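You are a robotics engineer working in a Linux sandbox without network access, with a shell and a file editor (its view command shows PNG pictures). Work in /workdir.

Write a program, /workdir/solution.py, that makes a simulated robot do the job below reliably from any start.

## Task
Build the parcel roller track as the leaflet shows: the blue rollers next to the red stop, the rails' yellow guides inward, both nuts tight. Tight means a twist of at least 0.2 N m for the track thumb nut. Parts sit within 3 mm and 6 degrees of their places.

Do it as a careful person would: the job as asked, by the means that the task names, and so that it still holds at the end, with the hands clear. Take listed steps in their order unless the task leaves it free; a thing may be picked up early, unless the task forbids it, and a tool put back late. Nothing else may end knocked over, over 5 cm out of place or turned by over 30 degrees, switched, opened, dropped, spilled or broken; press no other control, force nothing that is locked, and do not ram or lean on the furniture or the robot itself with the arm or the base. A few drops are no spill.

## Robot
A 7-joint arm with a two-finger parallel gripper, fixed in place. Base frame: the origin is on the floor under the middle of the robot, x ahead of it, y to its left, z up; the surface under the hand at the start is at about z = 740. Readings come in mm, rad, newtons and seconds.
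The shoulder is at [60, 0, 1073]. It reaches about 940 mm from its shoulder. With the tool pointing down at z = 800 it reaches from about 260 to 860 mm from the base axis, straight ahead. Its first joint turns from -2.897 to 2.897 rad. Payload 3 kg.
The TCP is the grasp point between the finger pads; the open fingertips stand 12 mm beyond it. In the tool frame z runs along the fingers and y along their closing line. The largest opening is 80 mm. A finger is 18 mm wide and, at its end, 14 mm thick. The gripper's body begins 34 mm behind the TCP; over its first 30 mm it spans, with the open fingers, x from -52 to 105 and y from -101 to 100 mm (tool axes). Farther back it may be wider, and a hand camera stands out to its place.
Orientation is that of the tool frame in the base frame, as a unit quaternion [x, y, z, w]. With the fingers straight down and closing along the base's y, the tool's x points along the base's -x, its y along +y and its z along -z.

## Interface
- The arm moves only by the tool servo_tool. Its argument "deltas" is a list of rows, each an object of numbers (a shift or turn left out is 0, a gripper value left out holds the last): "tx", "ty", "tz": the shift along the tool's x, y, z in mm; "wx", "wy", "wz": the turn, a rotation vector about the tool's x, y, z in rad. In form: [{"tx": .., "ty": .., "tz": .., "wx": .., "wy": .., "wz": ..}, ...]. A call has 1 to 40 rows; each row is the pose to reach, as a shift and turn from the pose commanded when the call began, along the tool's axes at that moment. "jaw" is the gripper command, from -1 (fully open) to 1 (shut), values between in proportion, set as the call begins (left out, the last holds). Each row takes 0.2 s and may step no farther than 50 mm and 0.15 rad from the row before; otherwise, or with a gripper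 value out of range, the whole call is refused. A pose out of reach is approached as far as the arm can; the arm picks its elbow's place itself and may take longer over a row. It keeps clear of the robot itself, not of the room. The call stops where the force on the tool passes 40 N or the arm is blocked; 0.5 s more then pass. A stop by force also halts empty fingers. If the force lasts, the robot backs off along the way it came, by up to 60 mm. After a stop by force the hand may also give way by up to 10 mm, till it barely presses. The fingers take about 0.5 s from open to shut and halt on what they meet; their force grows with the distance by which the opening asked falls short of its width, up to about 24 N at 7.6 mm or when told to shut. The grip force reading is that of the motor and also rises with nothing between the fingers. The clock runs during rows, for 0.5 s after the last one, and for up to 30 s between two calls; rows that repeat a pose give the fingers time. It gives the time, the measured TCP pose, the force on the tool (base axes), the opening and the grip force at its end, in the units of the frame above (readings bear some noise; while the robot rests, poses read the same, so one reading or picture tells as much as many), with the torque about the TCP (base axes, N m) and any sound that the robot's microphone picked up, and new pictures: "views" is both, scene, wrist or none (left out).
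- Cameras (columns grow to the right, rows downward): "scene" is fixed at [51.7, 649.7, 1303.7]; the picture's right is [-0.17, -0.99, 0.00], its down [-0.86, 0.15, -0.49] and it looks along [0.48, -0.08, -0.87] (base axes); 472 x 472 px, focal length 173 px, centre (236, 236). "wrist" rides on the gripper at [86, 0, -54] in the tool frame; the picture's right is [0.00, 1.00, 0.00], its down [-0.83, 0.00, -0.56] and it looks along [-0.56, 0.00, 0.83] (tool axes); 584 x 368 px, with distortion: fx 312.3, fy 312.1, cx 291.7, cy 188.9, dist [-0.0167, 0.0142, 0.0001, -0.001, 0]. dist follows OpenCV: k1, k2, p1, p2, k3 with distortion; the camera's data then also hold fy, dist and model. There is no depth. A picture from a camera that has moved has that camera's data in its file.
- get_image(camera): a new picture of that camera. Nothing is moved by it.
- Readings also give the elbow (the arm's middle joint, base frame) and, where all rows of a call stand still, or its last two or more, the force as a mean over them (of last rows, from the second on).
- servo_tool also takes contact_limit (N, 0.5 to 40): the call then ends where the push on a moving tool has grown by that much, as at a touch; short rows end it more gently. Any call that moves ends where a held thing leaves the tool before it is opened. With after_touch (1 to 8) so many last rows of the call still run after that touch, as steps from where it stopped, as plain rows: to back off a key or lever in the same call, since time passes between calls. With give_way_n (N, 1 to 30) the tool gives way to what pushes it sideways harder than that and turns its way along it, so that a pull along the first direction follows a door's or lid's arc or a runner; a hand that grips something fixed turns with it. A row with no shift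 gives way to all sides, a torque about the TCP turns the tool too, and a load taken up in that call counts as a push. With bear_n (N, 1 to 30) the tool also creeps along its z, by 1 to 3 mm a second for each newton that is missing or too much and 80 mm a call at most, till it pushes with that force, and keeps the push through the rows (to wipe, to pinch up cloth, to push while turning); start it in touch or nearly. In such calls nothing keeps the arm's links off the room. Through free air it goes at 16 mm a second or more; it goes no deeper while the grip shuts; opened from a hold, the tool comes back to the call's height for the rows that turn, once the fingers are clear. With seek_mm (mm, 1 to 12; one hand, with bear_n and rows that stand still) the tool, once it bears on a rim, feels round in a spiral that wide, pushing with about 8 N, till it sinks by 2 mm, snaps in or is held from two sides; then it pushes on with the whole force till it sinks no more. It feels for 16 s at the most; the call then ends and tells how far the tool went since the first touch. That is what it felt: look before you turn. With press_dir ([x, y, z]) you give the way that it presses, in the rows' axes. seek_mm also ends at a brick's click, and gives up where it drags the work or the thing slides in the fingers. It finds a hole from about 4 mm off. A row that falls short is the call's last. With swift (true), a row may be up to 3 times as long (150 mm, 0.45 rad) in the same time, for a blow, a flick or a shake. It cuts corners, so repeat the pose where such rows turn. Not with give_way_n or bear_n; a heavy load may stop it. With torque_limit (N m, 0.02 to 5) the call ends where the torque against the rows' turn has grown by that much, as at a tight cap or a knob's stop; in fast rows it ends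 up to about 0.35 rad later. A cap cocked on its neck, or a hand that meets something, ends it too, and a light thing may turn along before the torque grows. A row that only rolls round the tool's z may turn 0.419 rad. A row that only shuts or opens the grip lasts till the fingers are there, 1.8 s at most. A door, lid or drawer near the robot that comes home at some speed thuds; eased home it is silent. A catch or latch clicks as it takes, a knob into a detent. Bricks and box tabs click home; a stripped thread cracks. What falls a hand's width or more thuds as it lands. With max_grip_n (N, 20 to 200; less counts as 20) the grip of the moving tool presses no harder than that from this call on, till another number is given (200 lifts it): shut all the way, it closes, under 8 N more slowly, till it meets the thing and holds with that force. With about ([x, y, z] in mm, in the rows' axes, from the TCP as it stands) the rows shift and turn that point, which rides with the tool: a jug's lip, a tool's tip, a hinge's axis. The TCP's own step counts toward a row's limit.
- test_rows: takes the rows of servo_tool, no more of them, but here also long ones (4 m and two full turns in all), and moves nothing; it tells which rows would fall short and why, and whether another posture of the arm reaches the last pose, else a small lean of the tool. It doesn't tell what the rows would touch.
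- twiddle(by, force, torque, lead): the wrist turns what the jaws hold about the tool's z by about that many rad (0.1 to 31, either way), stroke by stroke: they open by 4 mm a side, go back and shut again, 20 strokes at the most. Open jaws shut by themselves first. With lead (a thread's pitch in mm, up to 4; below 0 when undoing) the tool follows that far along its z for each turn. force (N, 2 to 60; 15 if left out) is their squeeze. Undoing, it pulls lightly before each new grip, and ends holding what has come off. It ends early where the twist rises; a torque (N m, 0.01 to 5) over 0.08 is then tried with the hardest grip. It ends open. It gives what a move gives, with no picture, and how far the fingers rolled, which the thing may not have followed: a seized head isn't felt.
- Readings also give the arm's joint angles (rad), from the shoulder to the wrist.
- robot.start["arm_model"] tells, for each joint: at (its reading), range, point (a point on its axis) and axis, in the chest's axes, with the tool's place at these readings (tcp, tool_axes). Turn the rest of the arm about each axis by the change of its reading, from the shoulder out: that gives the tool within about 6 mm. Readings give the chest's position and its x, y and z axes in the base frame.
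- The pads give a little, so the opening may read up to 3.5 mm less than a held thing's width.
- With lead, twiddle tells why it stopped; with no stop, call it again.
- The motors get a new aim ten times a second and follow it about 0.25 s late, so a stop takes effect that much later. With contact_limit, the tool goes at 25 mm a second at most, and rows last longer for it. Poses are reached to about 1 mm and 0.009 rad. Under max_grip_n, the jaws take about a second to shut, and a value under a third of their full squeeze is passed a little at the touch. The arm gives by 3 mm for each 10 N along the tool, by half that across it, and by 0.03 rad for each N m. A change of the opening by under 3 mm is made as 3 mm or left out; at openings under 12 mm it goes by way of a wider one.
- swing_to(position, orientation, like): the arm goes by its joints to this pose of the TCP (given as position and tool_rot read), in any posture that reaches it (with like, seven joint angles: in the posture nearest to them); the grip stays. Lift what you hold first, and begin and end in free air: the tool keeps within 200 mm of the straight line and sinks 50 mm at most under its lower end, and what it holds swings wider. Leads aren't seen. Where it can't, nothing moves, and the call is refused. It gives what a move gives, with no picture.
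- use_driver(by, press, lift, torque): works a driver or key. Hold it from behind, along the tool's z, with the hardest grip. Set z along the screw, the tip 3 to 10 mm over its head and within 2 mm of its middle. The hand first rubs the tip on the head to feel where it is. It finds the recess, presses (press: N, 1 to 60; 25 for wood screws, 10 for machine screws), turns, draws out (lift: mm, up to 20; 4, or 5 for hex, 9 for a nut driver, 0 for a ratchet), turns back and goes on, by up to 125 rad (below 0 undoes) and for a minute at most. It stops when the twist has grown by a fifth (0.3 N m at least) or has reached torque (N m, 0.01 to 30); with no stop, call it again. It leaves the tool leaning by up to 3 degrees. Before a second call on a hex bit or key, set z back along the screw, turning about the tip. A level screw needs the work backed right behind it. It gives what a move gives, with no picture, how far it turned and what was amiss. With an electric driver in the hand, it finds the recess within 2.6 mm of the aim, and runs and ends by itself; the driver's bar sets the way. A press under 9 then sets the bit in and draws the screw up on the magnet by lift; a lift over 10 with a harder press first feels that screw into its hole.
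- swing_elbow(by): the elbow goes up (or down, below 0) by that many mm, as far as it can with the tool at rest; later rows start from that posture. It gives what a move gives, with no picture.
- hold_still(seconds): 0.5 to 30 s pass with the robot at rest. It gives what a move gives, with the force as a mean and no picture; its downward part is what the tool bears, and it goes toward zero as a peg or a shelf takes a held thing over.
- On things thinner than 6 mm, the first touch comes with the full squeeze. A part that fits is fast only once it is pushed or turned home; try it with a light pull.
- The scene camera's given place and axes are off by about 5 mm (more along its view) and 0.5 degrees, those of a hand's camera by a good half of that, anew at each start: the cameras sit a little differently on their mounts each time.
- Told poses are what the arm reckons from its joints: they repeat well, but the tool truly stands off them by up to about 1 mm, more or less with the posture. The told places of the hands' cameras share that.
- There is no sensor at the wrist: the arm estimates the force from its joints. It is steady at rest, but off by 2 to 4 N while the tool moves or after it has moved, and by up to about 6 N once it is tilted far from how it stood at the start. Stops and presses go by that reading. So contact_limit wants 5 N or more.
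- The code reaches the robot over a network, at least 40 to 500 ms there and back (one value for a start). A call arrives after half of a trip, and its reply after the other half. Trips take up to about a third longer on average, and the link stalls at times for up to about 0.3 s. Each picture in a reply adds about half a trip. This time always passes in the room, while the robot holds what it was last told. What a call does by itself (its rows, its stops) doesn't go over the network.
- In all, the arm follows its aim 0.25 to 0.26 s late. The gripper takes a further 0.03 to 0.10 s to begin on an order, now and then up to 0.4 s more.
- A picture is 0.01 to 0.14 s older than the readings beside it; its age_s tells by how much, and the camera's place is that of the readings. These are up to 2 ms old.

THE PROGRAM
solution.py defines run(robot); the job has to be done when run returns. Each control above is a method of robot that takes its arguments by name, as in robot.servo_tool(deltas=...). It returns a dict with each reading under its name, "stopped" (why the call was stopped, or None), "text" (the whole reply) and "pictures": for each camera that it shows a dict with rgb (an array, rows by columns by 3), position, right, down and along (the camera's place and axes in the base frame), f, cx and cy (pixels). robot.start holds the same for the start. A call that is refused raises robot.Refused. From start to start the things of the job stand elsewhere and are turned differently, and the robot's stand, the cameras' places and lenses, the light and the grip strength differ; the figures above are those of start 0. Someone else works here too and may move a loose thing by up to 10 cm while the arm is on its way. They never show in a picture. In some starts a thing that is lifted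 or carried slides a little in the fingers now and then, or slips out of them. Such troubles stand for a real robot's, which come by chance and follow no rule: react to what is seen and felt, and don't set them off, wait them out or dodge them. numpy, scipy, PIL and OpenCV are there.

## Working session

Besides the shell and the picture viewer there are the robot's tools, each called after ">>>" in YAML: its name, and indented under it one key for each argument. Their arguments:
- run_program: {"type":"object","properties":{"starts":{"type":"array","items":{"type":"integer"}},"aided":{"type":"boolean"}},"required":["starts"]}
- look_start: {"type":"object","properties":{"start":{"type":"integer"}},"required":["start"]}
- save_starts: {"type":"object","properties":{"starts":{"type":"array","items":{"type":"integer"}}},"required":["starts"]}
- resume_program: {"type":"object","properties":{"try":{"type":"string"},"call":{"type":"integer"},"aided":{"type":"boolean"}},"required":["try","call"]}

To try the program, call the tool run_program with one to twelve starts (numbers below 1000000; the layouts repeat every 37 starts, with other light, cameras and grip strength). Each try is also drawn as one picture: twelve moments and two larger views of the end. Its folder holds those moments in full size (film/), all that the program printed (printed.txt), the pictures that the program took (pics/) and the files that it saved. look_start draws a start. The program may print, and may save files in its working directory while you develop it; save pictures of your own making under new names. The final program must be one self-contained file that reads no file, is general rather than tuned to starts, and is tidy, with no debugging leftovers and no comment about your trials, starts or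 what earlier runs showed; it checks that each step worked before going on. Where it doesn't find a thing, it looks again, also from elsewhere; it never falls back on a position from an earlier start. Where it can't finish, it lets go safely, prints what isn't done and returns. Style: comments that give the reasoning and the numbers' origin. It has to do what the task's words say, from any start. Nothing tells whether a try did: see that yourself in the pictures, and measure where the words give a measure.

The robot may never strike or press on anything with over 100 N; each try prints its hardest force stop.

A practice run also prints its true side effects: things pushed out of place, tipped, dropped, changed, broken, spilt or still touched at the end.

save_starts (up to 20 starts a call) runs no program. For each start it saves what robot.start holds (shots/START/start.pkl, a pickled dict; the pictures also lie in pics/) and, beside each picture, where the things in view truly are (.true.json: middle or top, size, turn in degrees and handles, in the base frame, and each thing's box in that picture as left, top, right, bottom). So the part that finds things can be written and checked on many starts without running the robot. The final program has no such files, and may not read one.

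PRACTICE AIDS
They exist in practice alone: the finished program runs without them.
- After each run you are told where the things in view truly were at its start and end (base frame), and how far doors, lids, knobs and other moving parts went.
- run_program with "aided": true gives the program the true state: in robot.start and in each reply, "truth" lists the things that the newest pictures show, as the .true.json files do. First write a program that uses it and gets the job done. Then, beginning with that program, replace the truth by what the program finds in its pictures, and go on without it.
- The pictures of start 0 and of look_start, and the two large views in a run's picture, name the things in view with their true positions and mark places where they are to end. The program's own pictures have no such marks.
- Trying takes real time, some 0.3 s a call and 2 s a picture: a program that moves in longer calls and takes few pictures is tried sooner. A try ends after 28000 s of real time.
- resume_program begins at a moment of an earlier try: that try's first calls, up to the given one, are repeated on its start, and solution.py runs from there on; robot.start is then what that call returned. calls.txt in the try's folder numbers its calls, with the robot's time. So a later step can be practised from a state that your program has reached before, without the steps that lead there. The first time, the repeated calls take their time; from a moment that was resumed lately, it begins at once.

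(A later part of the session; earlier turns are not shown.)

```bash
cd /workdir && cat src/s5_arm.py src/s6_grips.py
```

```text
# ---------------------------------------------------------------- the arm

class Trouble(Exception):
    """A step went wrong in a way that another try may mend."""


class Slipped(Trouble):
    """The part is no longer between the fingers."""


class GiveUp(Exception):
    """The job can't be finished."""


DOWN = np.diag([-1.0, 1.0, -1.0])         # fingers down, the camera looking along +x


def facing(yaw, pitch=0.0):
    """Tool axes with the camera looking along this heading; pitch raises the view."""
    return turn(Z * yaw) @ turn(-Y * pitch) @ DOWN


def backed(tool, by):
    return shifted(tool, -tool[:3, 2] * by)


def lean_of(tool):
    return angle_between(-Z, tool[:3, 2])


def turn_between(a, b):
    return norm(turn_vector(a[:3, :3].T @ b[:3, :3]))


class Arm:
    """Moves the tool through poses in the base frame and keeps the latest readings."""

    def __init__(self, robot):
        self.robot = robot
        self.reply = robot.start
        self.shoulder = np.add(robot.start["chest position"], robot.start["arm_model"]["point"][1])
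        self.gripping = 0.0               # the width of what the jaws hold

    @property
    def pose(self):
        return tool_pose(self.reply)

    @property
    def width(self):
        return self.reply["width"]

    def bearing(self, place):
        return heading(place - self.shoulder)

    def split(self, pose):
        """A pose as seven numbers that can be blended: place, lean and yaw. The yaw is counted
        the way the last joint can turn: from 119 degrees right of the arm's bearing to 209 left."""
        lean = unit(np.array([pose[1, 2], -pose[0, 2], 0])) * lean_of(pose)
        yaw = heading(-turn(-lean) @ pose[:3, 0])
        middle = self.bearing(pose[:3, 3]) + 45 * DEG
        return np.r_[pose[:3, 3], lean, middle + wrapped(yaw - middle)]

    def strain(self, pose):
        """How awkward a pose is for the arm: about 1 for a lean of 15 degrees, infinite out of reach."""
        lean = lean_of(pose)
        # The last joint lies 210 behind the TCP and 88 aside of the wrist, which gets 719 from the shoulder.
        outward = pose[:3, 3] - 210 * pose[:3, 2] - self.shoulder
        stretch = norm(outward - 88 * unit(outward - (outward @ pose[:3, 2]) * pose[:3, 2]))
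        if lean > 56 * DEG or stretch > 714:
            return np.inf
        yaw = (self.split(pose)[6] - self.bearing(pose[:3, 3])) / DEG
        # Leaning back toward the robot folds the wrist, which is worse than reaching out.
        folded = max(0, -pose[:3, 2] @ level(self.bearing(pose[:3, 3])))
        return ((lean / (15 * DEG)) ** 2 + (folded / 0.4) ** 2 + (max(0, stretch - 702) / 8) ** 2
                + abs(yaw) / 300 + (max(0, abs(yaw - 45) - 150) / 10) ** 2)

    def between(self, start, goal, stride=45.0, swing=0.12):
        """Poses from start to goal in steps that the servo takes (50 mm and 0.15 rad at most)."""
        a, b = self.split(start), self.split(goal)
        steps = int(np.ceil(max(norm((b - a)[:3]) / stride, norm((b - a)[3:]) / swing, 1e-3)))
        blends = (a + (b - a) * k / steps for k in range(1, steps + 1))
        return [pose_of(each[:3], turn(each[3:6]) @ facing(each[6])) for each in blends]

    def through(self, goals, *steps):
        return [pose for a, b in zip([self.pose, *goals], goals) for pose in self.between(a, b, *steps)]

    def rows(self, poses):
        back = inverse(self.pose)         # rows count from the commanded pose: the same, unless the tool presses
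        rows, swing = [], np.zeros(3)
        for step in (back @ pose for pose in poses):
            short = turn_vector(step[:3, :3])         # past half a turn, the long way round is meant
            swing = min((short, short - 2 * np.pi * unit(short)), key=lambda way: norm(way - swing))
            rows.append(dict(zip(("tx", "ty", "tz", "wx", "wy", "wz"), map(float, [*step[:3, 3], *swing]))))
        return rows

    def reaches(self, *goals):
        """Asks the robot whether the arm gets through these poses."""
        reply = self.robot.test_rows(deltas=self.rows(self.through(goals, 300, 0.6)))
        note("   test_rows", reply["text"][:150])  #D
        return not re.search(r"short: row \d", reply["text"])

    def servo(self, poses, opening=None, **options):
        """One call through these poses. Returns why it was stopped, or None."""
        if opening is not None:
            options["jaw"] = float(np.clip(1 - opening / 40, -1, 1))
            self.gripping = 0.0
        self.reply = self.robot.servo_tool(deltas=self.rows(poses), **options)
        if self.reply["stopped"] or "reach" in self.reply["text"]: note("   stop:", (self.reply["stopped"] or "")[:70], [l[:120] for l in self.reply["text"].split("\n") if "reach" in l or "sound" in l or "heard" in l])  #D
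        if self.width < self.gripping / 2:
            self.gripping = 0.0
            raise Slipped("the part slipped out of the fingers")
        return self.reply["stopped"]

    def go(self, *goals, stride=45.0, picture=False, **options):
        """Straight through the goals. Returns why it was stopped, or None."""
        poses = self.through(goals, stride)
        if picture:                       # the arm lags by 0.25 s and a picture by 0.14 s: let it come to rest
            poses.append(poses[-1])
        while poses:
            # A call takes 40 rows, and a rotation vector under half a turn.
            number = next((k for k, pose in enumerate(poses) if k == 40 or turn_between(self.pose, pose) > 2.8), len(poses))
            now, poses = poses[:number], poses[number:]
            stopped = self.servo(now, views="wrist" if picture and not poses else "none", **options)
            if stopped:
                return stopped
            if poses:
                if norm((now[-1] - self.pose)[:3, 3]) > 10 or turn_between(now[-1], self.pose) > 0.1:
                    return "the arm fell short of a pose"
                poses[:1] = self.between(self.pose, poses[0], stride)
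        return None

    def move(self, *goals, **options):
        """The same through free air, where the tool has to arrive."""
        stopped = self.go(*goals, **options)
        if stopped or norm((goals[-1] - self.pose)[:3, 3]) > 5 or turn_between(goals[-1], self.pose) > 3 * DEG:
            note("   SHORT", goals[-1][:3, 3], (goals[-1] - self.pose)[:3, 3], turn_between(goals[-1], self.pose) / DEG, np.array(self.reply["joint angles"]))  #D
            raise Trouble(stopped or "the arm fell short of a pose")

    def settle(self, goal, tolerance):
        """The joints stick by up to a millimetre; repeat the correction until the tool is this close sideways."""
        for _ in range(8):
            off = (goal - self.pose)[:3, 3]
            if norm(off[:2]) < tolerance and abs(off[2]) < 1.5 and turn_between(goal, self.pose) < tolerance * DEG:
                return
            self.move(goal)

    def sink(self, height, **options):
        return self.go(shifted(self.pose, Z * (height - self.pose[2, 3])), stride=5, **options)

    def press(self, height):
        """Aims the tool straight down at this height. The arm gives by 0.3 mm a newton, so where
        something is in the way it stays above; returns where, and takes the load off again."""
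        stopped = self.sink(height)
        reached = self.pose[2, 3]
        note("  press", reached - height, np.array(self.reply["contact_force"]))  #D
        if reached > height + 0.7 and not stopped:
            self.go(shifted(self.pose, Z * (reached - height)))
        return reached

    def jaws(self, opening):
        self.servo([self.pose], opening=opening)

    def screw(self, torque):
        """A minute of turning what is between the fingers clockwise, along a thread of 1 mm (M6).
        Returns how far the fingers rolled, and the twist at which that ended (0 if it didn't)."""
        self.reply = self.robot.twiddle(by=25, force=15, torque=torque, lead=1.0)
        stopped = self.reply["stopped"] or ""
        note("  twiddle", self.reply["fingers rolled"], self.reply["strokes"], stopped, np.array(self.reply["position"]), [l for l in self.reply["text"].split("\n") if "sound" in l or "crack" in l])  #D
        slipping = re.search(r"at about ([\d.]+) N m", stopped)
        twist = torque if "torque asked for" in stopped else float(slipping[1]) if slipping else 0.0
        return self.reply["fingers rolled"], twist


# ---------------------------------------------------------------- grips and seats

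class Grip:
    def __init__(self, pose, width, cost):
        self.pose, self.width, self.cost = pose, width, cost      # the tool's pose in the part's coordinates

    @property
    def opening(self):
        """3.5 mm to spare on each side; to under 12 mm the jaws would go by way of a wider opening."""
        return max(self.width + 7, 13)


def pinches(kind, closing, width, anchors, cost=0.0, top=Z):
    """The grips that close along one axis of a part, coming from all around that axis in steps of
    10 degrees. Each anchor is a point for the pads to cover, how far the tips pass it, and a cost."""
    grips = []
    for (anchor, past, extra), angle, flip in product(anchors, all_round(36), (1, -1)):
        y, z = flip * closing, turn(closing * angle) @ -top
        grip = Grip(pose_of(anchor - z * (12 - past), np.c_[np.cross(y, z), y, z]), width, cost + extra)
        if hand_shape(grip.opening).distance(apply(inverse(grip.pose), kind.shape.corners)).min() > 1.5:
            grips.append(grip)
    return grips


@cache
def grips_of(kind):
    if kind is BLOCK:
        # By its top, 8 deep leaves the tips 4 over the wall, and 6 lifts the palm over the stop.
        # The anchors beside the middle are for one that lies, or stands close to something.
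        top = [((0, 0, 18), 4, 0), ((0, 0, 19), 3, 0.7)]
        places = [(aside, z, past) for aside in (-1, 0, 1) for z in (18, 12, 6) for past in (4, 2)]
        return (pinches(kind, X, 20, top + [((0, 4 * y, z), past, 3.5 - past / 2) for y, z, past in places])
                + pinches(kind, Y, 12, top + [((6 * x, 0, z), past, 3.5 - past / 2) for x, z, past in places], cost=1.2)
                + pinches(kind, Z, 22, [((0, y, 11), 4, 0) for y in (-3, 3)], cost=4, top=Y))
    if kind in ROLLERS:                   # 6 past the axis keeps the tips over the socket
        anchors = [((0, 0, z), past, abs(z) / 8 + (6 - past) / 2) for z in (0, -12, 12, -28, 28) for past in (6, 4)]
        return [grip for spin in np.arange(-20, 21, 5) * DEG
                for grip in pinches(kind, level(spin), 26, anchors, top=level(spin + 90 * DEG))
                if grip.pose[1, 2] < -0.5]
    if kind is STOP:                      # 13 deep keeps the tips over the blue roller
        return (pinches(kind, X, 14, [((0, y, z), 6, abs(y) / 10 + (55 - z) / 8) for y in (0, -22, 22) for z in (55, 32, 9)])
                + pinches(kind, Y, 60, [((x, 0, z), 4, (52 - z) / 20) for x in (-2, 2) for z in (52, 32)], cost=1.5)
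                + pinches(kind, Z, 62, [((x, y, 31), 4, 0) for x in (-2, 2) for y in (-20, 0, 20)], cost=3, top=X))
    if kind is RAIL:                      # by the guide, just beside the stud, the tips over the rollers
        return pinches(kind, Y, 4, [((x, -23, 16.6), past, (abs(x) - 16) / 10 + (6 - past) / 2)
                                    for x in (-16, 16, -40, 40) for past in (6, 3)])
    return [grip for spin in all_round(24)[:12]               # the nut by its head
            for grip in pinches(kind, level(spin), 27, [((0, 0, 26), 5, 0)])]


@cache
def twins(kind):
    """The turns of a part that leave it as it was."""
    if kind in ROLLERS:
        return [pose_of(axes=turn(Y * flip) @ turn(Z * spin * DEG)) for flip in (0, np.pi) for spin in range(-20, 21, 5)]
    return [pose_of(axes=turn(Z * angle)) for angle in all_round({RAIL: 1, NUT: 24}.get(kind, 2))]


THREAD = 6.4                              # how high over the rail a nut rests on its stud before it is turned


class Seat:
    """Where a part belongs, in the frame's coordinates."""

    def __init__(self, name, kind, place, entry, axes=UPRIGHT):
        self.name, self.kind, self.pose = name, kind, pose_of(place, axes)
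        self.entry = entry                # from how far above that it may meet something
        self.thread = THREAD if kind is NUT else 0.0  # how far it still has to be screwed down
        self.part = None
        self.tight = kind is not NUT

    @property
    def done(self):
        return bool(self.part) and self.tight

    def admit(self, part, frame):
        """Counts a part as seated if it sits here; a little stricter than the task's 3 mm and 6 degrees."""
        kind, off = self.kind, inverse(frame.pose @ self.pose) @ part.pose
        shift = apply(off, kind.middle) - kind.middle
        thread = np.clip(shift[2], 0, THREAD) if kind is NUT else 0.0
        if kind.shape.boxes:
            angle = min(turn_between(off, twin) for twin in twins(kind))
        else:                             # round parts may have any spin
            angle = min(angle_between(off[:3, 2], twin[:3, 2]) for twin in twins(kind))
        if norm(shift) < 20: note("  off seat", shift, angle / DEG)  #D
        # A nut that stands upright this close to the stud's axis can only be on the stud.
        if norm((shift - Z * thread) * (0.3, 0.3, 1) if kind is NUT else shift) < 2.5 and angle < 5 * DEG:
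            self.part, self.thread = part, thread
        return self.part is part


def leaflet_steps():
    """The seats in the leaflet's order. Within a step the middle comes first: there the choice of grips
    is smallest, and no steel roller has to pass over another. The near rail goes on last, because
    it would be in the palm's way when the other is taken from beside the frame."""
    walls = (("far", 1), ("near", -1))
    seats = [Seat(f"block at {x} in the {wall} wall", BLOCK, (x, side * POCKET_Y, 20), 10)
             for wall, side in walls for x in sorted(STATIONS, key=abs)]
    seats += [Seat(f"{kind.name} at {x}", kind, (x, 0, 37), 8, LEVEL)
              for kind, stations in ((STEEL, (0, -50, -100)), (BLUE, (50, 100))) for x in stations]
    seats += [Seat("red stop", STOP, (SOCKET_X, 0, 6), 22)]
    seats += [Seat(f"{wall} rail", RAIL, (0, side * PIN_Y, BOSS_TOP), 16, turn(Z * (1 - side) * np.pi / 2))
              for wall, side in walls]
    return seats + [Seat(f"{wall} nut", NUT, (0, side * PIN_Y, BOSS_TOP + 4), 12) for wall, side in walls]
```

```bash
cd /workdir && cat src/s8_job.py
```

```text
# ---------------------------------------------------------------- choosing grips

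HOVER = 45.0                              # from here the camera has a part in the middle of its picture


def crowding(gap):
    """The cost of a narrow gap beside the hand; under 1 mm it would touch."""
    return np.inf if gap < 1 else 3 / min(gap, 10)


def room_along(tools, grip, obstacles):
    gap = np.inf
    for tool in tools:
        if gap > 0:
            gap = min(gap, room(tool, grip.opening, obstacles))
    return gap


def room_to_pick(part, grip, obstacles):
    tool = part.pose @ grip.pose
    gap = room_along([tool, backed(tool, 15), backed(tool, HOVER), shifted(tool, Z * 15)], grip, obstacles)
    if part.kind in ROLLERS and abs(part.bottom - TABLE - part.kind.raised) < 2:      # over their board
        gap = min(gap, apply(tool, hand_shape(grip.opening).corners)[:, 2].min() - part.bottom)
    return gap


def room_to_place(grip, target, obstacles):
    tool = target @ grip.pose
    return room_along([tool, shifted(tool, Z * 15), backed(tool, 30)], grip, obstacles)


class Planner:
    """Chooses which part to take, by which grip, and where to bring it."""

    def __init__(self, arm, bench):
        self.arm, self.bench = arm, bench

    def cheapest(self, parts, targets, lean):
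        """The best (part, grip, target) with room for the hand at both ends, or None. targets are poses
        with their costs; lean limits the tool's there. The dear checks are made for the best ones only."""
        arm, order, queue = self.arm, count(), []
        obstacles = cache(self.bench.obstacles)
        heights = np.array([target[2] for target, _ in targets])

        def push(cost, *plan):
            if cost < np.inf:
                heappush(queue, (cost, next(order), *plan))

        @cache
        def suiting(grip):
            """The targets at which this grip leaves the hand upright enough and off the table."""
            lowest = (apply(grip.pose, hand_shape(grip.opening).corners) @ heights[:, :3].T).min(0) + heights[:, 3]
            upright = -heights[:, :3] @ grip.pose[:3, 2] > np.cos(lean)
            return [targets[k] for k in np.flatnonzero(upright & (lowest > TABLE + 1))]

        for part in parts:
            for grip in grips_of(part.kind):
                if part.pose[2, :3] @ grip.pose[:3, 2] < -0.55:
                    push(grip.cost + 3 * part.misses.count(grip) + len(part.misses) / 2, "reach", part, grip, None)
        refusals = 0
        while queue and refusals < 12:
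            cost, _, stage, part, grip, target = heappop(queue)
            if stage == "reach" and suiting(grip):
                push(cost + arm.strain(part.pose @ grip.pose), "pick", part, grip, None)
            elif stage == "pick":
                cost += crowding(room_to_pick(part, grip, obstacles(part)))
                for target, extra in suiting(grip) if cost < np.inf else ():
                    push(cost + extra + arm.strain(target @ grip.pose), "place", part, grip, target)
            elif stage == "place":
                push(cost + crowding(room_to_place(grip, target, obstacles(part))), "arm", part, grip, target)
            elif stage == "arm":
                tool = part.pose @ grip.pose
                note(f"  plan cost {cost:.2f}", self.bench.local(part.middle), "->", self.bench.local(target[:3, 3]), "width", grip.width, "leans", [round(lean_of(p @ grip.pose) / DEG) for p in (part.pose, target)], "yaws", [round((arm.split(p @ grip.pose)[6] - arm.bearing(p[:3, 3])) / DEG) for p in (part.pose, target)], "room", room_to_pick(part, grip, obstacles(part)), room_to_place(grip, target, obstacles(part)), round(time.process_time()))  #D
                if cost < 4 or arm.reaches(backed(tool, HOVER), tool, target @ grip.pose):
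                    return part, grip, target
                refusals += 1
        return None

    def to_seat(self, parts, seat):
        return self.cheapest(parts, [(self.bench.frame.pose @ seat.pose @ twin, 0) for twin in twins(seat.kind)], 36 * DEG)

    def to_table(self, part):
        """The hand can tip a part by 80 degrees at most, and not in a tight place. So a fallen one is
        stood up on the table; failing that, laid on its side if it is upside down; or just moved."""
        kind, axes = part.kind, part.pose[:3, :3]
        # Blocks and nuts right themselves from up to 24 degrees, the tall stop from only 10.
        tilts = (-10, 10) if kind in (BLOCK, NUT) else ()
        standing = [(kind.stance, 0)] + [(turn(axis * tilt * DEG), 1) for axis in (X, Y) for tilt in tilts]
        lying = [(turn(X * side * (90 + tilt) * DEG), abs(tilt) / 10) for side in (-1, 1) for tilt in (0, *tilts)]
        for stances in (standing, lying if axes[2, 2] < -0.7 else [], [(axes, 0)]):
            targets = self.on_table(part, stances)
            plan = self.cheapest([part], targets, 46 * DEG) if targets else None
            if plan:
                return plan
        return None

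    def on_table(self, part, stances):
        """Poses for a part on free spots of the table, with their costs."""
        kind, targets = part.kind, []
        spots, space = self.bench.free_spots(part)
        for spot, (stance, cost), yaw in product(spots, stances, all_round(12)):
            axes = turn(Z * yaw) @ stance
            target = kind.pose(spot + Z * kind.height(axes), axes)
            free = space[cells(apply(target, kind.shape.corners))].min()
            if axes[2, 2] < 0.7:          # to stand it up later the hand leans to its top: best across the arm's reach
                cost += 8 * abs(axes[:, 2 if axes[2, 2] > -0.7 else 1] @ level(self.arm.bearing(spot)))
            if free > 10:
                targets.append((target, cost + 200 / free))
        return targets

    def detour(self, goal):
        """Poses to pass on the way to a goal, so that a part that slips out can be taken up again."""
        bench, here = self.bench, self.arm.pose
        kind = bench.held.kind
        if kind in ROLLERS:
            # One that falls alongside others lodges between them. So it is drawn off the
            # board lengthwise, and crosses those in the frame before it is turned.
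            axis = unit(bench.held.pose[:3, 2] * (1, 1, 0))
            drawn = shifted(here, axis * np.clip(axis @ (goal - here)[:3, 3], -100, 100))
            return [drawn, pose_of(goal[:3, 3], here[:3, :3])] if kind is BLUE else [drawn]
        if kind is not BLOCK:
            return []
        # The fingers can't get a block out of the empty socket: keep 30 mm away from that.
        ends = bench.local([here[:3, 3], goal[:3, 3]])
        corners = [np.array([SOCKET_X + x, y, ends[1, 2]]) for x in (-44, 44) for y in (-68, 68)]

        def length(via):
            way = np.vstack([np.linspace(a, b, 30) for a, b in zip([ends[0], *via], [*via, ends[1]])])[:, :2]
            over = (np.abs(way[1:] - (SOCKET_X, 0)) < (38, 61)).all(1)
            return np.linalg.norm(np.diff(way, axis=0), axis=1) @ (1 + 20 * over)

        via = min((via for number in range(3) for via in permutations(corners, number)), key=length)
        turns = self.arm.between(here, goal, 10, 0.02)
        return [pose_of(apply(bench.frame.pose, corner), turns[len(turns) * (k + 1) // (len(via) + 1)][:3, :3])
                for k, corner in enumerate(via)]


# ---------------------------------------------------------------- the job

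TWIST = 0.4                               # N m as the arm reads it, which may be up to 0.2 more than the nut gets


class Fitter:
    """Takes parts from the table and puts them into their seats."""

    def __init__(self, arm, bench):
        self.arm, self.bench, self.planner = arm, bench, Planner(arm, bench)
        self.grip = self.origin = None    # how the held part was taken, and where it was then

    def pick(self, part, grip):
        arm, bench = self.arm, self.bench
        before = part.middle
        part.misses.append(grip)
        bench.travel(backed(part.pose @ grip.pose, HOVER), opening=grip.opening, picture=True)
        # Someone may have moved it, or put a block beside it, while the arm was on its way.
        view, part.score = bench.view(), 0
        gone = bench.review(view)
        bench.scan(view, [BLOCK] if part.kind is BLOCK else [], before, 150)
        note("  hover", part.middle - before, part.score, gone and "GONE")  #D
        if part.score == 0:
            bench.loose = [other for other in bench.loose if other is not part]
            gone.append(part)
        for other in gone:
            bench.hunt(other.kind, other.middle)
        if gone or room_to_pick(part, grip, bench.obstacles(part)) < 0.5:
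            raise Trouble("things are no longer where they were")
        tool = part.pose @ grip.pose
        arm.move(backed(tool, 16))
        arm.settle(backed(tool, 16), 0.7)
        met = arm.go(tool, contact_limit=7) and norm((arm.pose - tool)[:3, 3]) > 2
        if not met:
            arm.jaws(0)
        note("  shut", met, arm.width, apply(inverse(tool), arm.pose[:3, 3]))  #D
        if met or not grip.width - 3.5 < arm.width < grip.width + 2:
            self.let_go(grip.opening)
            bench.loose.remove(part)
            bench.hunt(part.kind, part.middle)
            raise Trouble("the fingers did not get hold of the part")
        # The pads centre the part and square it; along their faces it stays as it stood.
        drift = inverse(arm.pose) @ tool
        bench.hold = pose_of(drift[:3, 3] * (1, 0, 1), turn(turn_vector(drift[:3, :3]) * Y)) @ inverse(grip.pose)
        bench.held, arm.gripping = part, arm.width
        self.grip, self.origin = grip, part.pose
        bench.loose.remove(part)
        # Out of the frame it is lifted gently at first. No part weighs over 5 N; more means that it is caught.
        if bench.frame.distance(part.skin).min() < 20 and arm.go(shifted(arm.pose, Z * 10), contact_limit=12):
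            self.let_go(grip.opening)
            bench.find_frame_again()
            bench.hunt(part.kind, part.middle)
            raise Trouble("the part is caught on something")

    def let_go(self, opening):
        """Opens the jaws and draws the fingers back along their length."""
        self.bench.held = None
        self.arm.jaws(opening)
        self.arm.go(backed(self.arm.pose, HOVER), picture=True)

    def check_hold(self, view):
        """Fits the part as it sits in the fingers, where it may have slid down."""
        bench, part, tool = self.bench, self.bench.held, self.arm.pose
        bench.screened(view, *bench.bodies())
        closing = tool[:3, 1]
        axes = np.c_[unit(np.cross(closing, Z)), closing, np.cross(unit(np.cross(closing, Z)), closing)]
        # A small part's distance from the camera is too vague to tell a shift along the pads from a slide.
        spread = (0.04 if part.kind.radius < 30 else 1, 0.1, 2, 0.003, 0.03, 0.006)
        best, surest = None, 0.45
        for slide in (0, 2.5, 5, 8, 12):
            guess = shifted(tool @ bench.hold, -Z * slide)
            pose = fit([view], part.shape, guess, spread, apply(inverse(guess), tool[:3, 3]), axes, (6, 4, 3, 2, 1.5, 1))
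            support = view.support(part.shape, pose)[0]
            if support > surest + 0.05:
                best, surest = pose, support
            if surest > 0.75:
                break
        was = tool @ bench.hold; note("  in hand", *(["NONE"] if best is None else [axes.T @ (apply(best, part.kind.middle) - apply(was, part.kind.middle)), axes.T @ turn_vector(best[:3, :3] @ was[:3, :3].T) / DEG]), surest)  #D
        if best is not None:
            bench.hold = inverse(tool) @ best

    def check_frame(self, view):
        """Fits the frame in the same picture as the part, so that the arm's own error drops out.
        Returns whether it is there."""
        bench, frame = self.bench, self.bench.frame
        pivot = bench.local(self.arm.pose[:3, 3])
        pose = fit([bench.screened(view, frame)], frame.shape, frame.pose, (1, 1, 0.03, 0, 0, 0.0005), pivot)
        support, shown = view.support(frame.shape, pose)
        note("  frame", bench.local(apply(pose, pivot)) - pivot, (heading(pose[:3, 0]) - heading(frame.pose[:3, 0])) / DEG, support, shown)  #D
        if support > 0.6:
            frame.pose = pose
        return support > 0.45

    def insert(self, seat, place):
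        """Lowers the held part into its seat."""
        arm, bench = self.arm, self.bench

        def tool_at(height):
            return shifted(bench.frame.pose @ place @ inverse(bench.hold), Z * height)

        bench.travel(*self.planner.detour(tool_at(seat.entry + 8)), tool_at(seat.entry + 8), picture=True)
        for attempt in range(4):
            view = bench.view()
            self.check_hold(view)
            if not self.check_frame(view) and attempt == 0:
                bench.find_frame_again()
                bench.travel(tool_at(seat.entry + 8), picture=True)
                continue
            arm.settle(tool_at(seat.entry + 2), 0.35 if seat.kind in (RAIL, NUT) else 0.55)
            home = tool_at(seat.thread)[2, 3]
            if arm.sink(home + 2.5, contact_limit=10):        # it has met a rim: feel round for the way in
                note("  blocked", arm.pose[2, 3] - home, np.array(arm.reply["contact_force"]))  #D
                arm.servo([arm.pose] * 5, bear_n=10, seek_mm=3, press_dir=list(-arm.pose[2, :3]))
            reached = arm.press(home - 2)
            note("  down", (arm.pose - tool_at(seat.thread))[:3, 3], np.array(arm.reply["contact_force"]))  #D
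            if reached < home + 2.5:      # on a rim it would stand at least 5 higher
                return
            arm.move(shifted(arm.pose, Z * (seat.entry + 8)), tool_at(seat.entry + 8), picture=True)
        raise Trouble("the part does not go into its seat")

    def put_down(self, target):
        """Sets the held part down, and looks how it has come to rest."""
        arm, bench, part, grip = self.arm, self.bench, self.bench.held, self.grip
        bench.travel(shifted(target @ inverse(bench.hold), Z * 15), picture=True)
        self.check_hold(bench.view())
        # The grip stays as planned, since there may be just room for that; only a slide is made up for.
        tool = target @ grip.pose
        sunk = Part(part.kind, target).bottom - Part(part.kind, tool @ bench.hold).bottom
        arm.move(shifted(tool, Z * (sunk + 4)))
        arm.press(tool[2, 3] + max(sunk, 0))
        self.let_go(grip.opening)
        bench.hunt(part.kind, apply(target, part.kind.middle))

    def inspect(self, seat):
        """Looks whether the part just released sits in its seat. The tilt of a long one shows only from the side."""
        bench, kind = self.bench, seat.kind
        views = [bench.view()]
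        part = Part(kind, bench.frame.pose @ shifted(seat.pose, Z * seat.thread))
        if kind is not BLOCK:
            across = heading(part.pose[:3, 1 if kind is RAIL else 0]) - self.arm.bearing(part.middle)
            views.append(bench.look(part.middle, 150 + kind.radius / 2, wrapped(across, np.pi) / DEG))
        for look_again in (False, True):
            if look_again:                # the frame stands loose, and may have been pushed
                bench.find_frame_again()
            views = [bench.screened(view) for view in views]
            part = refined(views, Part(kind, bench.frame.pose @ shifted(seat.pose, Z * seat.thread)), 1.5, new=False)
            if part.score < 0.6:
                part = polished(views, part, new=False)
            note("  inspect", part.score, getattr(part, "info", None))  #D
            if part.score > 0.45 and seat.admit(part, bench.frame):
                return
        bench.hunt(kind, part.middle)

    def advance(self, seat):
        """Does the next thing that brings a part nearer to this seat."""
        bench, planner = self.bench, self.planner
        parts = [part for part in bench.loose if part.kind is seat.kind]
        if not parts:
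            bench.survey()
            bench.hunt(seat.kind, bench.frame.middle)
            if seat.kind in bench.missing():
                raise GiveUp(f"no {seat.kind.name} is to be found")
            return
        wanted = Part(seat.kind, bench.frame.pose @ seat.pose).skin[::5]
        in_the_way = [part for part in parts if part.distance(wanted).min() < 20]
        for part in in_the_way:
            if seat.admit(part, bench.frame):         # it has fallen right into place
                bench.loose.remove(part)
                return
        plan = planner.to_seat(in_the_way or parts, seat)
        if plan:
            part, grip, target = plan
            place = inverse(bench.frame.pose) @ target
            self.pick(part, grip)
            self.insert(seat, place)
            self.let_go(grip.opening)
            self.inspect(seat)
            return
        for part in in_the_way or parts:
            plan = planner.to_table(part)
            if plan:
                self.pick(*plan[:2])
                self.put_down(plan[2])
                return
        raise GiveUp("no grip")

    def tighten(self, seat):
        """Runs a nut down its stud until the twist is reached, and looks that it has come down to the rail."""
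        arm, bench = self.arm, self.bench

        def tool_at(yaw):                 # the pads on the upper 12 mm, which is the head
            return pose_of(apply(bench.frame.pose @ seat.pose, Z * (31 + seat.thread)), facing(yaw))

        bench.travel(backed(tool_at(arm.bearing(seat.part.middle)), 25), opening=38)
        for _ in range(5):                # a call makes about 3 turns of the 6.4
            arm.settle(tool_at(arm.split(arm.pose)[6]), 0.5)
            rolled, twist = arm.screw(TWIST + 0.1)
            seat.thread = max(0, seat.thread - rolled / (2 * np.pi))
            if twist >= TWIST:
                break
        self.let_go(40)
        bench.find_frame_again()          # the strokes make it creep by up to 3 mm
        seat.thread, seat.part = 0, None
        self.inspect(seat)
        seat.tight = twist >= TWIST and bool(seat.part) and seat.thread < 2.5

    def fill(self, seat):
        arm, bench = self.arm, self.bench
        for _ in range(16):
            try:
                if bench.held:            # something went wrong on the way: start afresh
                    self.put_down(self.origin)
                elif seat.part:
                    self.tighten(seat)
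                else:
                    self.advance(seat)
            except Slipped as trouble:
                print(f"{seat.name}: {trouble}")
                part, bench.held = bench.held, None
                place = apply(arm.pose @ bench.hold, part.kind.middle)
                note("  DROP", part.kind.name, bench.local(place))  #D
                bench.hunt(part.kind, place)
            except Trouble as trouble:
                print(f"{seat.name}: {trouble}")
                note("  TROUBLE", trouble)  #D
            if seat.done:
                return
        raise GiveUp(f"{seat.name}: too many tries")

    def withdraw(self):
        """Puts back what the hand still holds, and lifts it well clear of everything."""
        arm, bench = self.arm, self.bench
        try:
            if bench.held:
                self.put_down(self.origin)
        except Trouble as trouble:
            print(f"Putting the part back: {trouble}")
        if bench.held and arm.gripping:   # let it down where it is, till it touches
            arm.gripping = 0.0
            arm.sink(TABLE + 14, contact_limit=7)
            self.let_go(self.grip.opening)
        arm.go(shifted(arm.pose, Z * max(0, TABLE + 220 - arm.pose[2, 3])))


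def run(robot):
    seats = leaflet_steps()
    arm = Arm(robot)
    bench = Bench(arm, seats)
    fitter = Fitter(arm, bench)
    try:
        bench.find_frame()
        bench.find_leaflet()
        bench.survey()
        for seat in seats:
            note(seat.name, arm.reply["time_s"], round(time.process_time()))  #D
            fitter.fill(seat)
    except (GiveUp, robot.Refused) as reason:
        note("NOT DONE", reason)  #D
        print(f"Stopping: {reason}")
    fitter.withdraw()
    undone = [seat.name for seat in seats if not seat.done]
    print("Not done: " + "; ".join(undone) if undone else "The track is built and both nuts are tight.")
```

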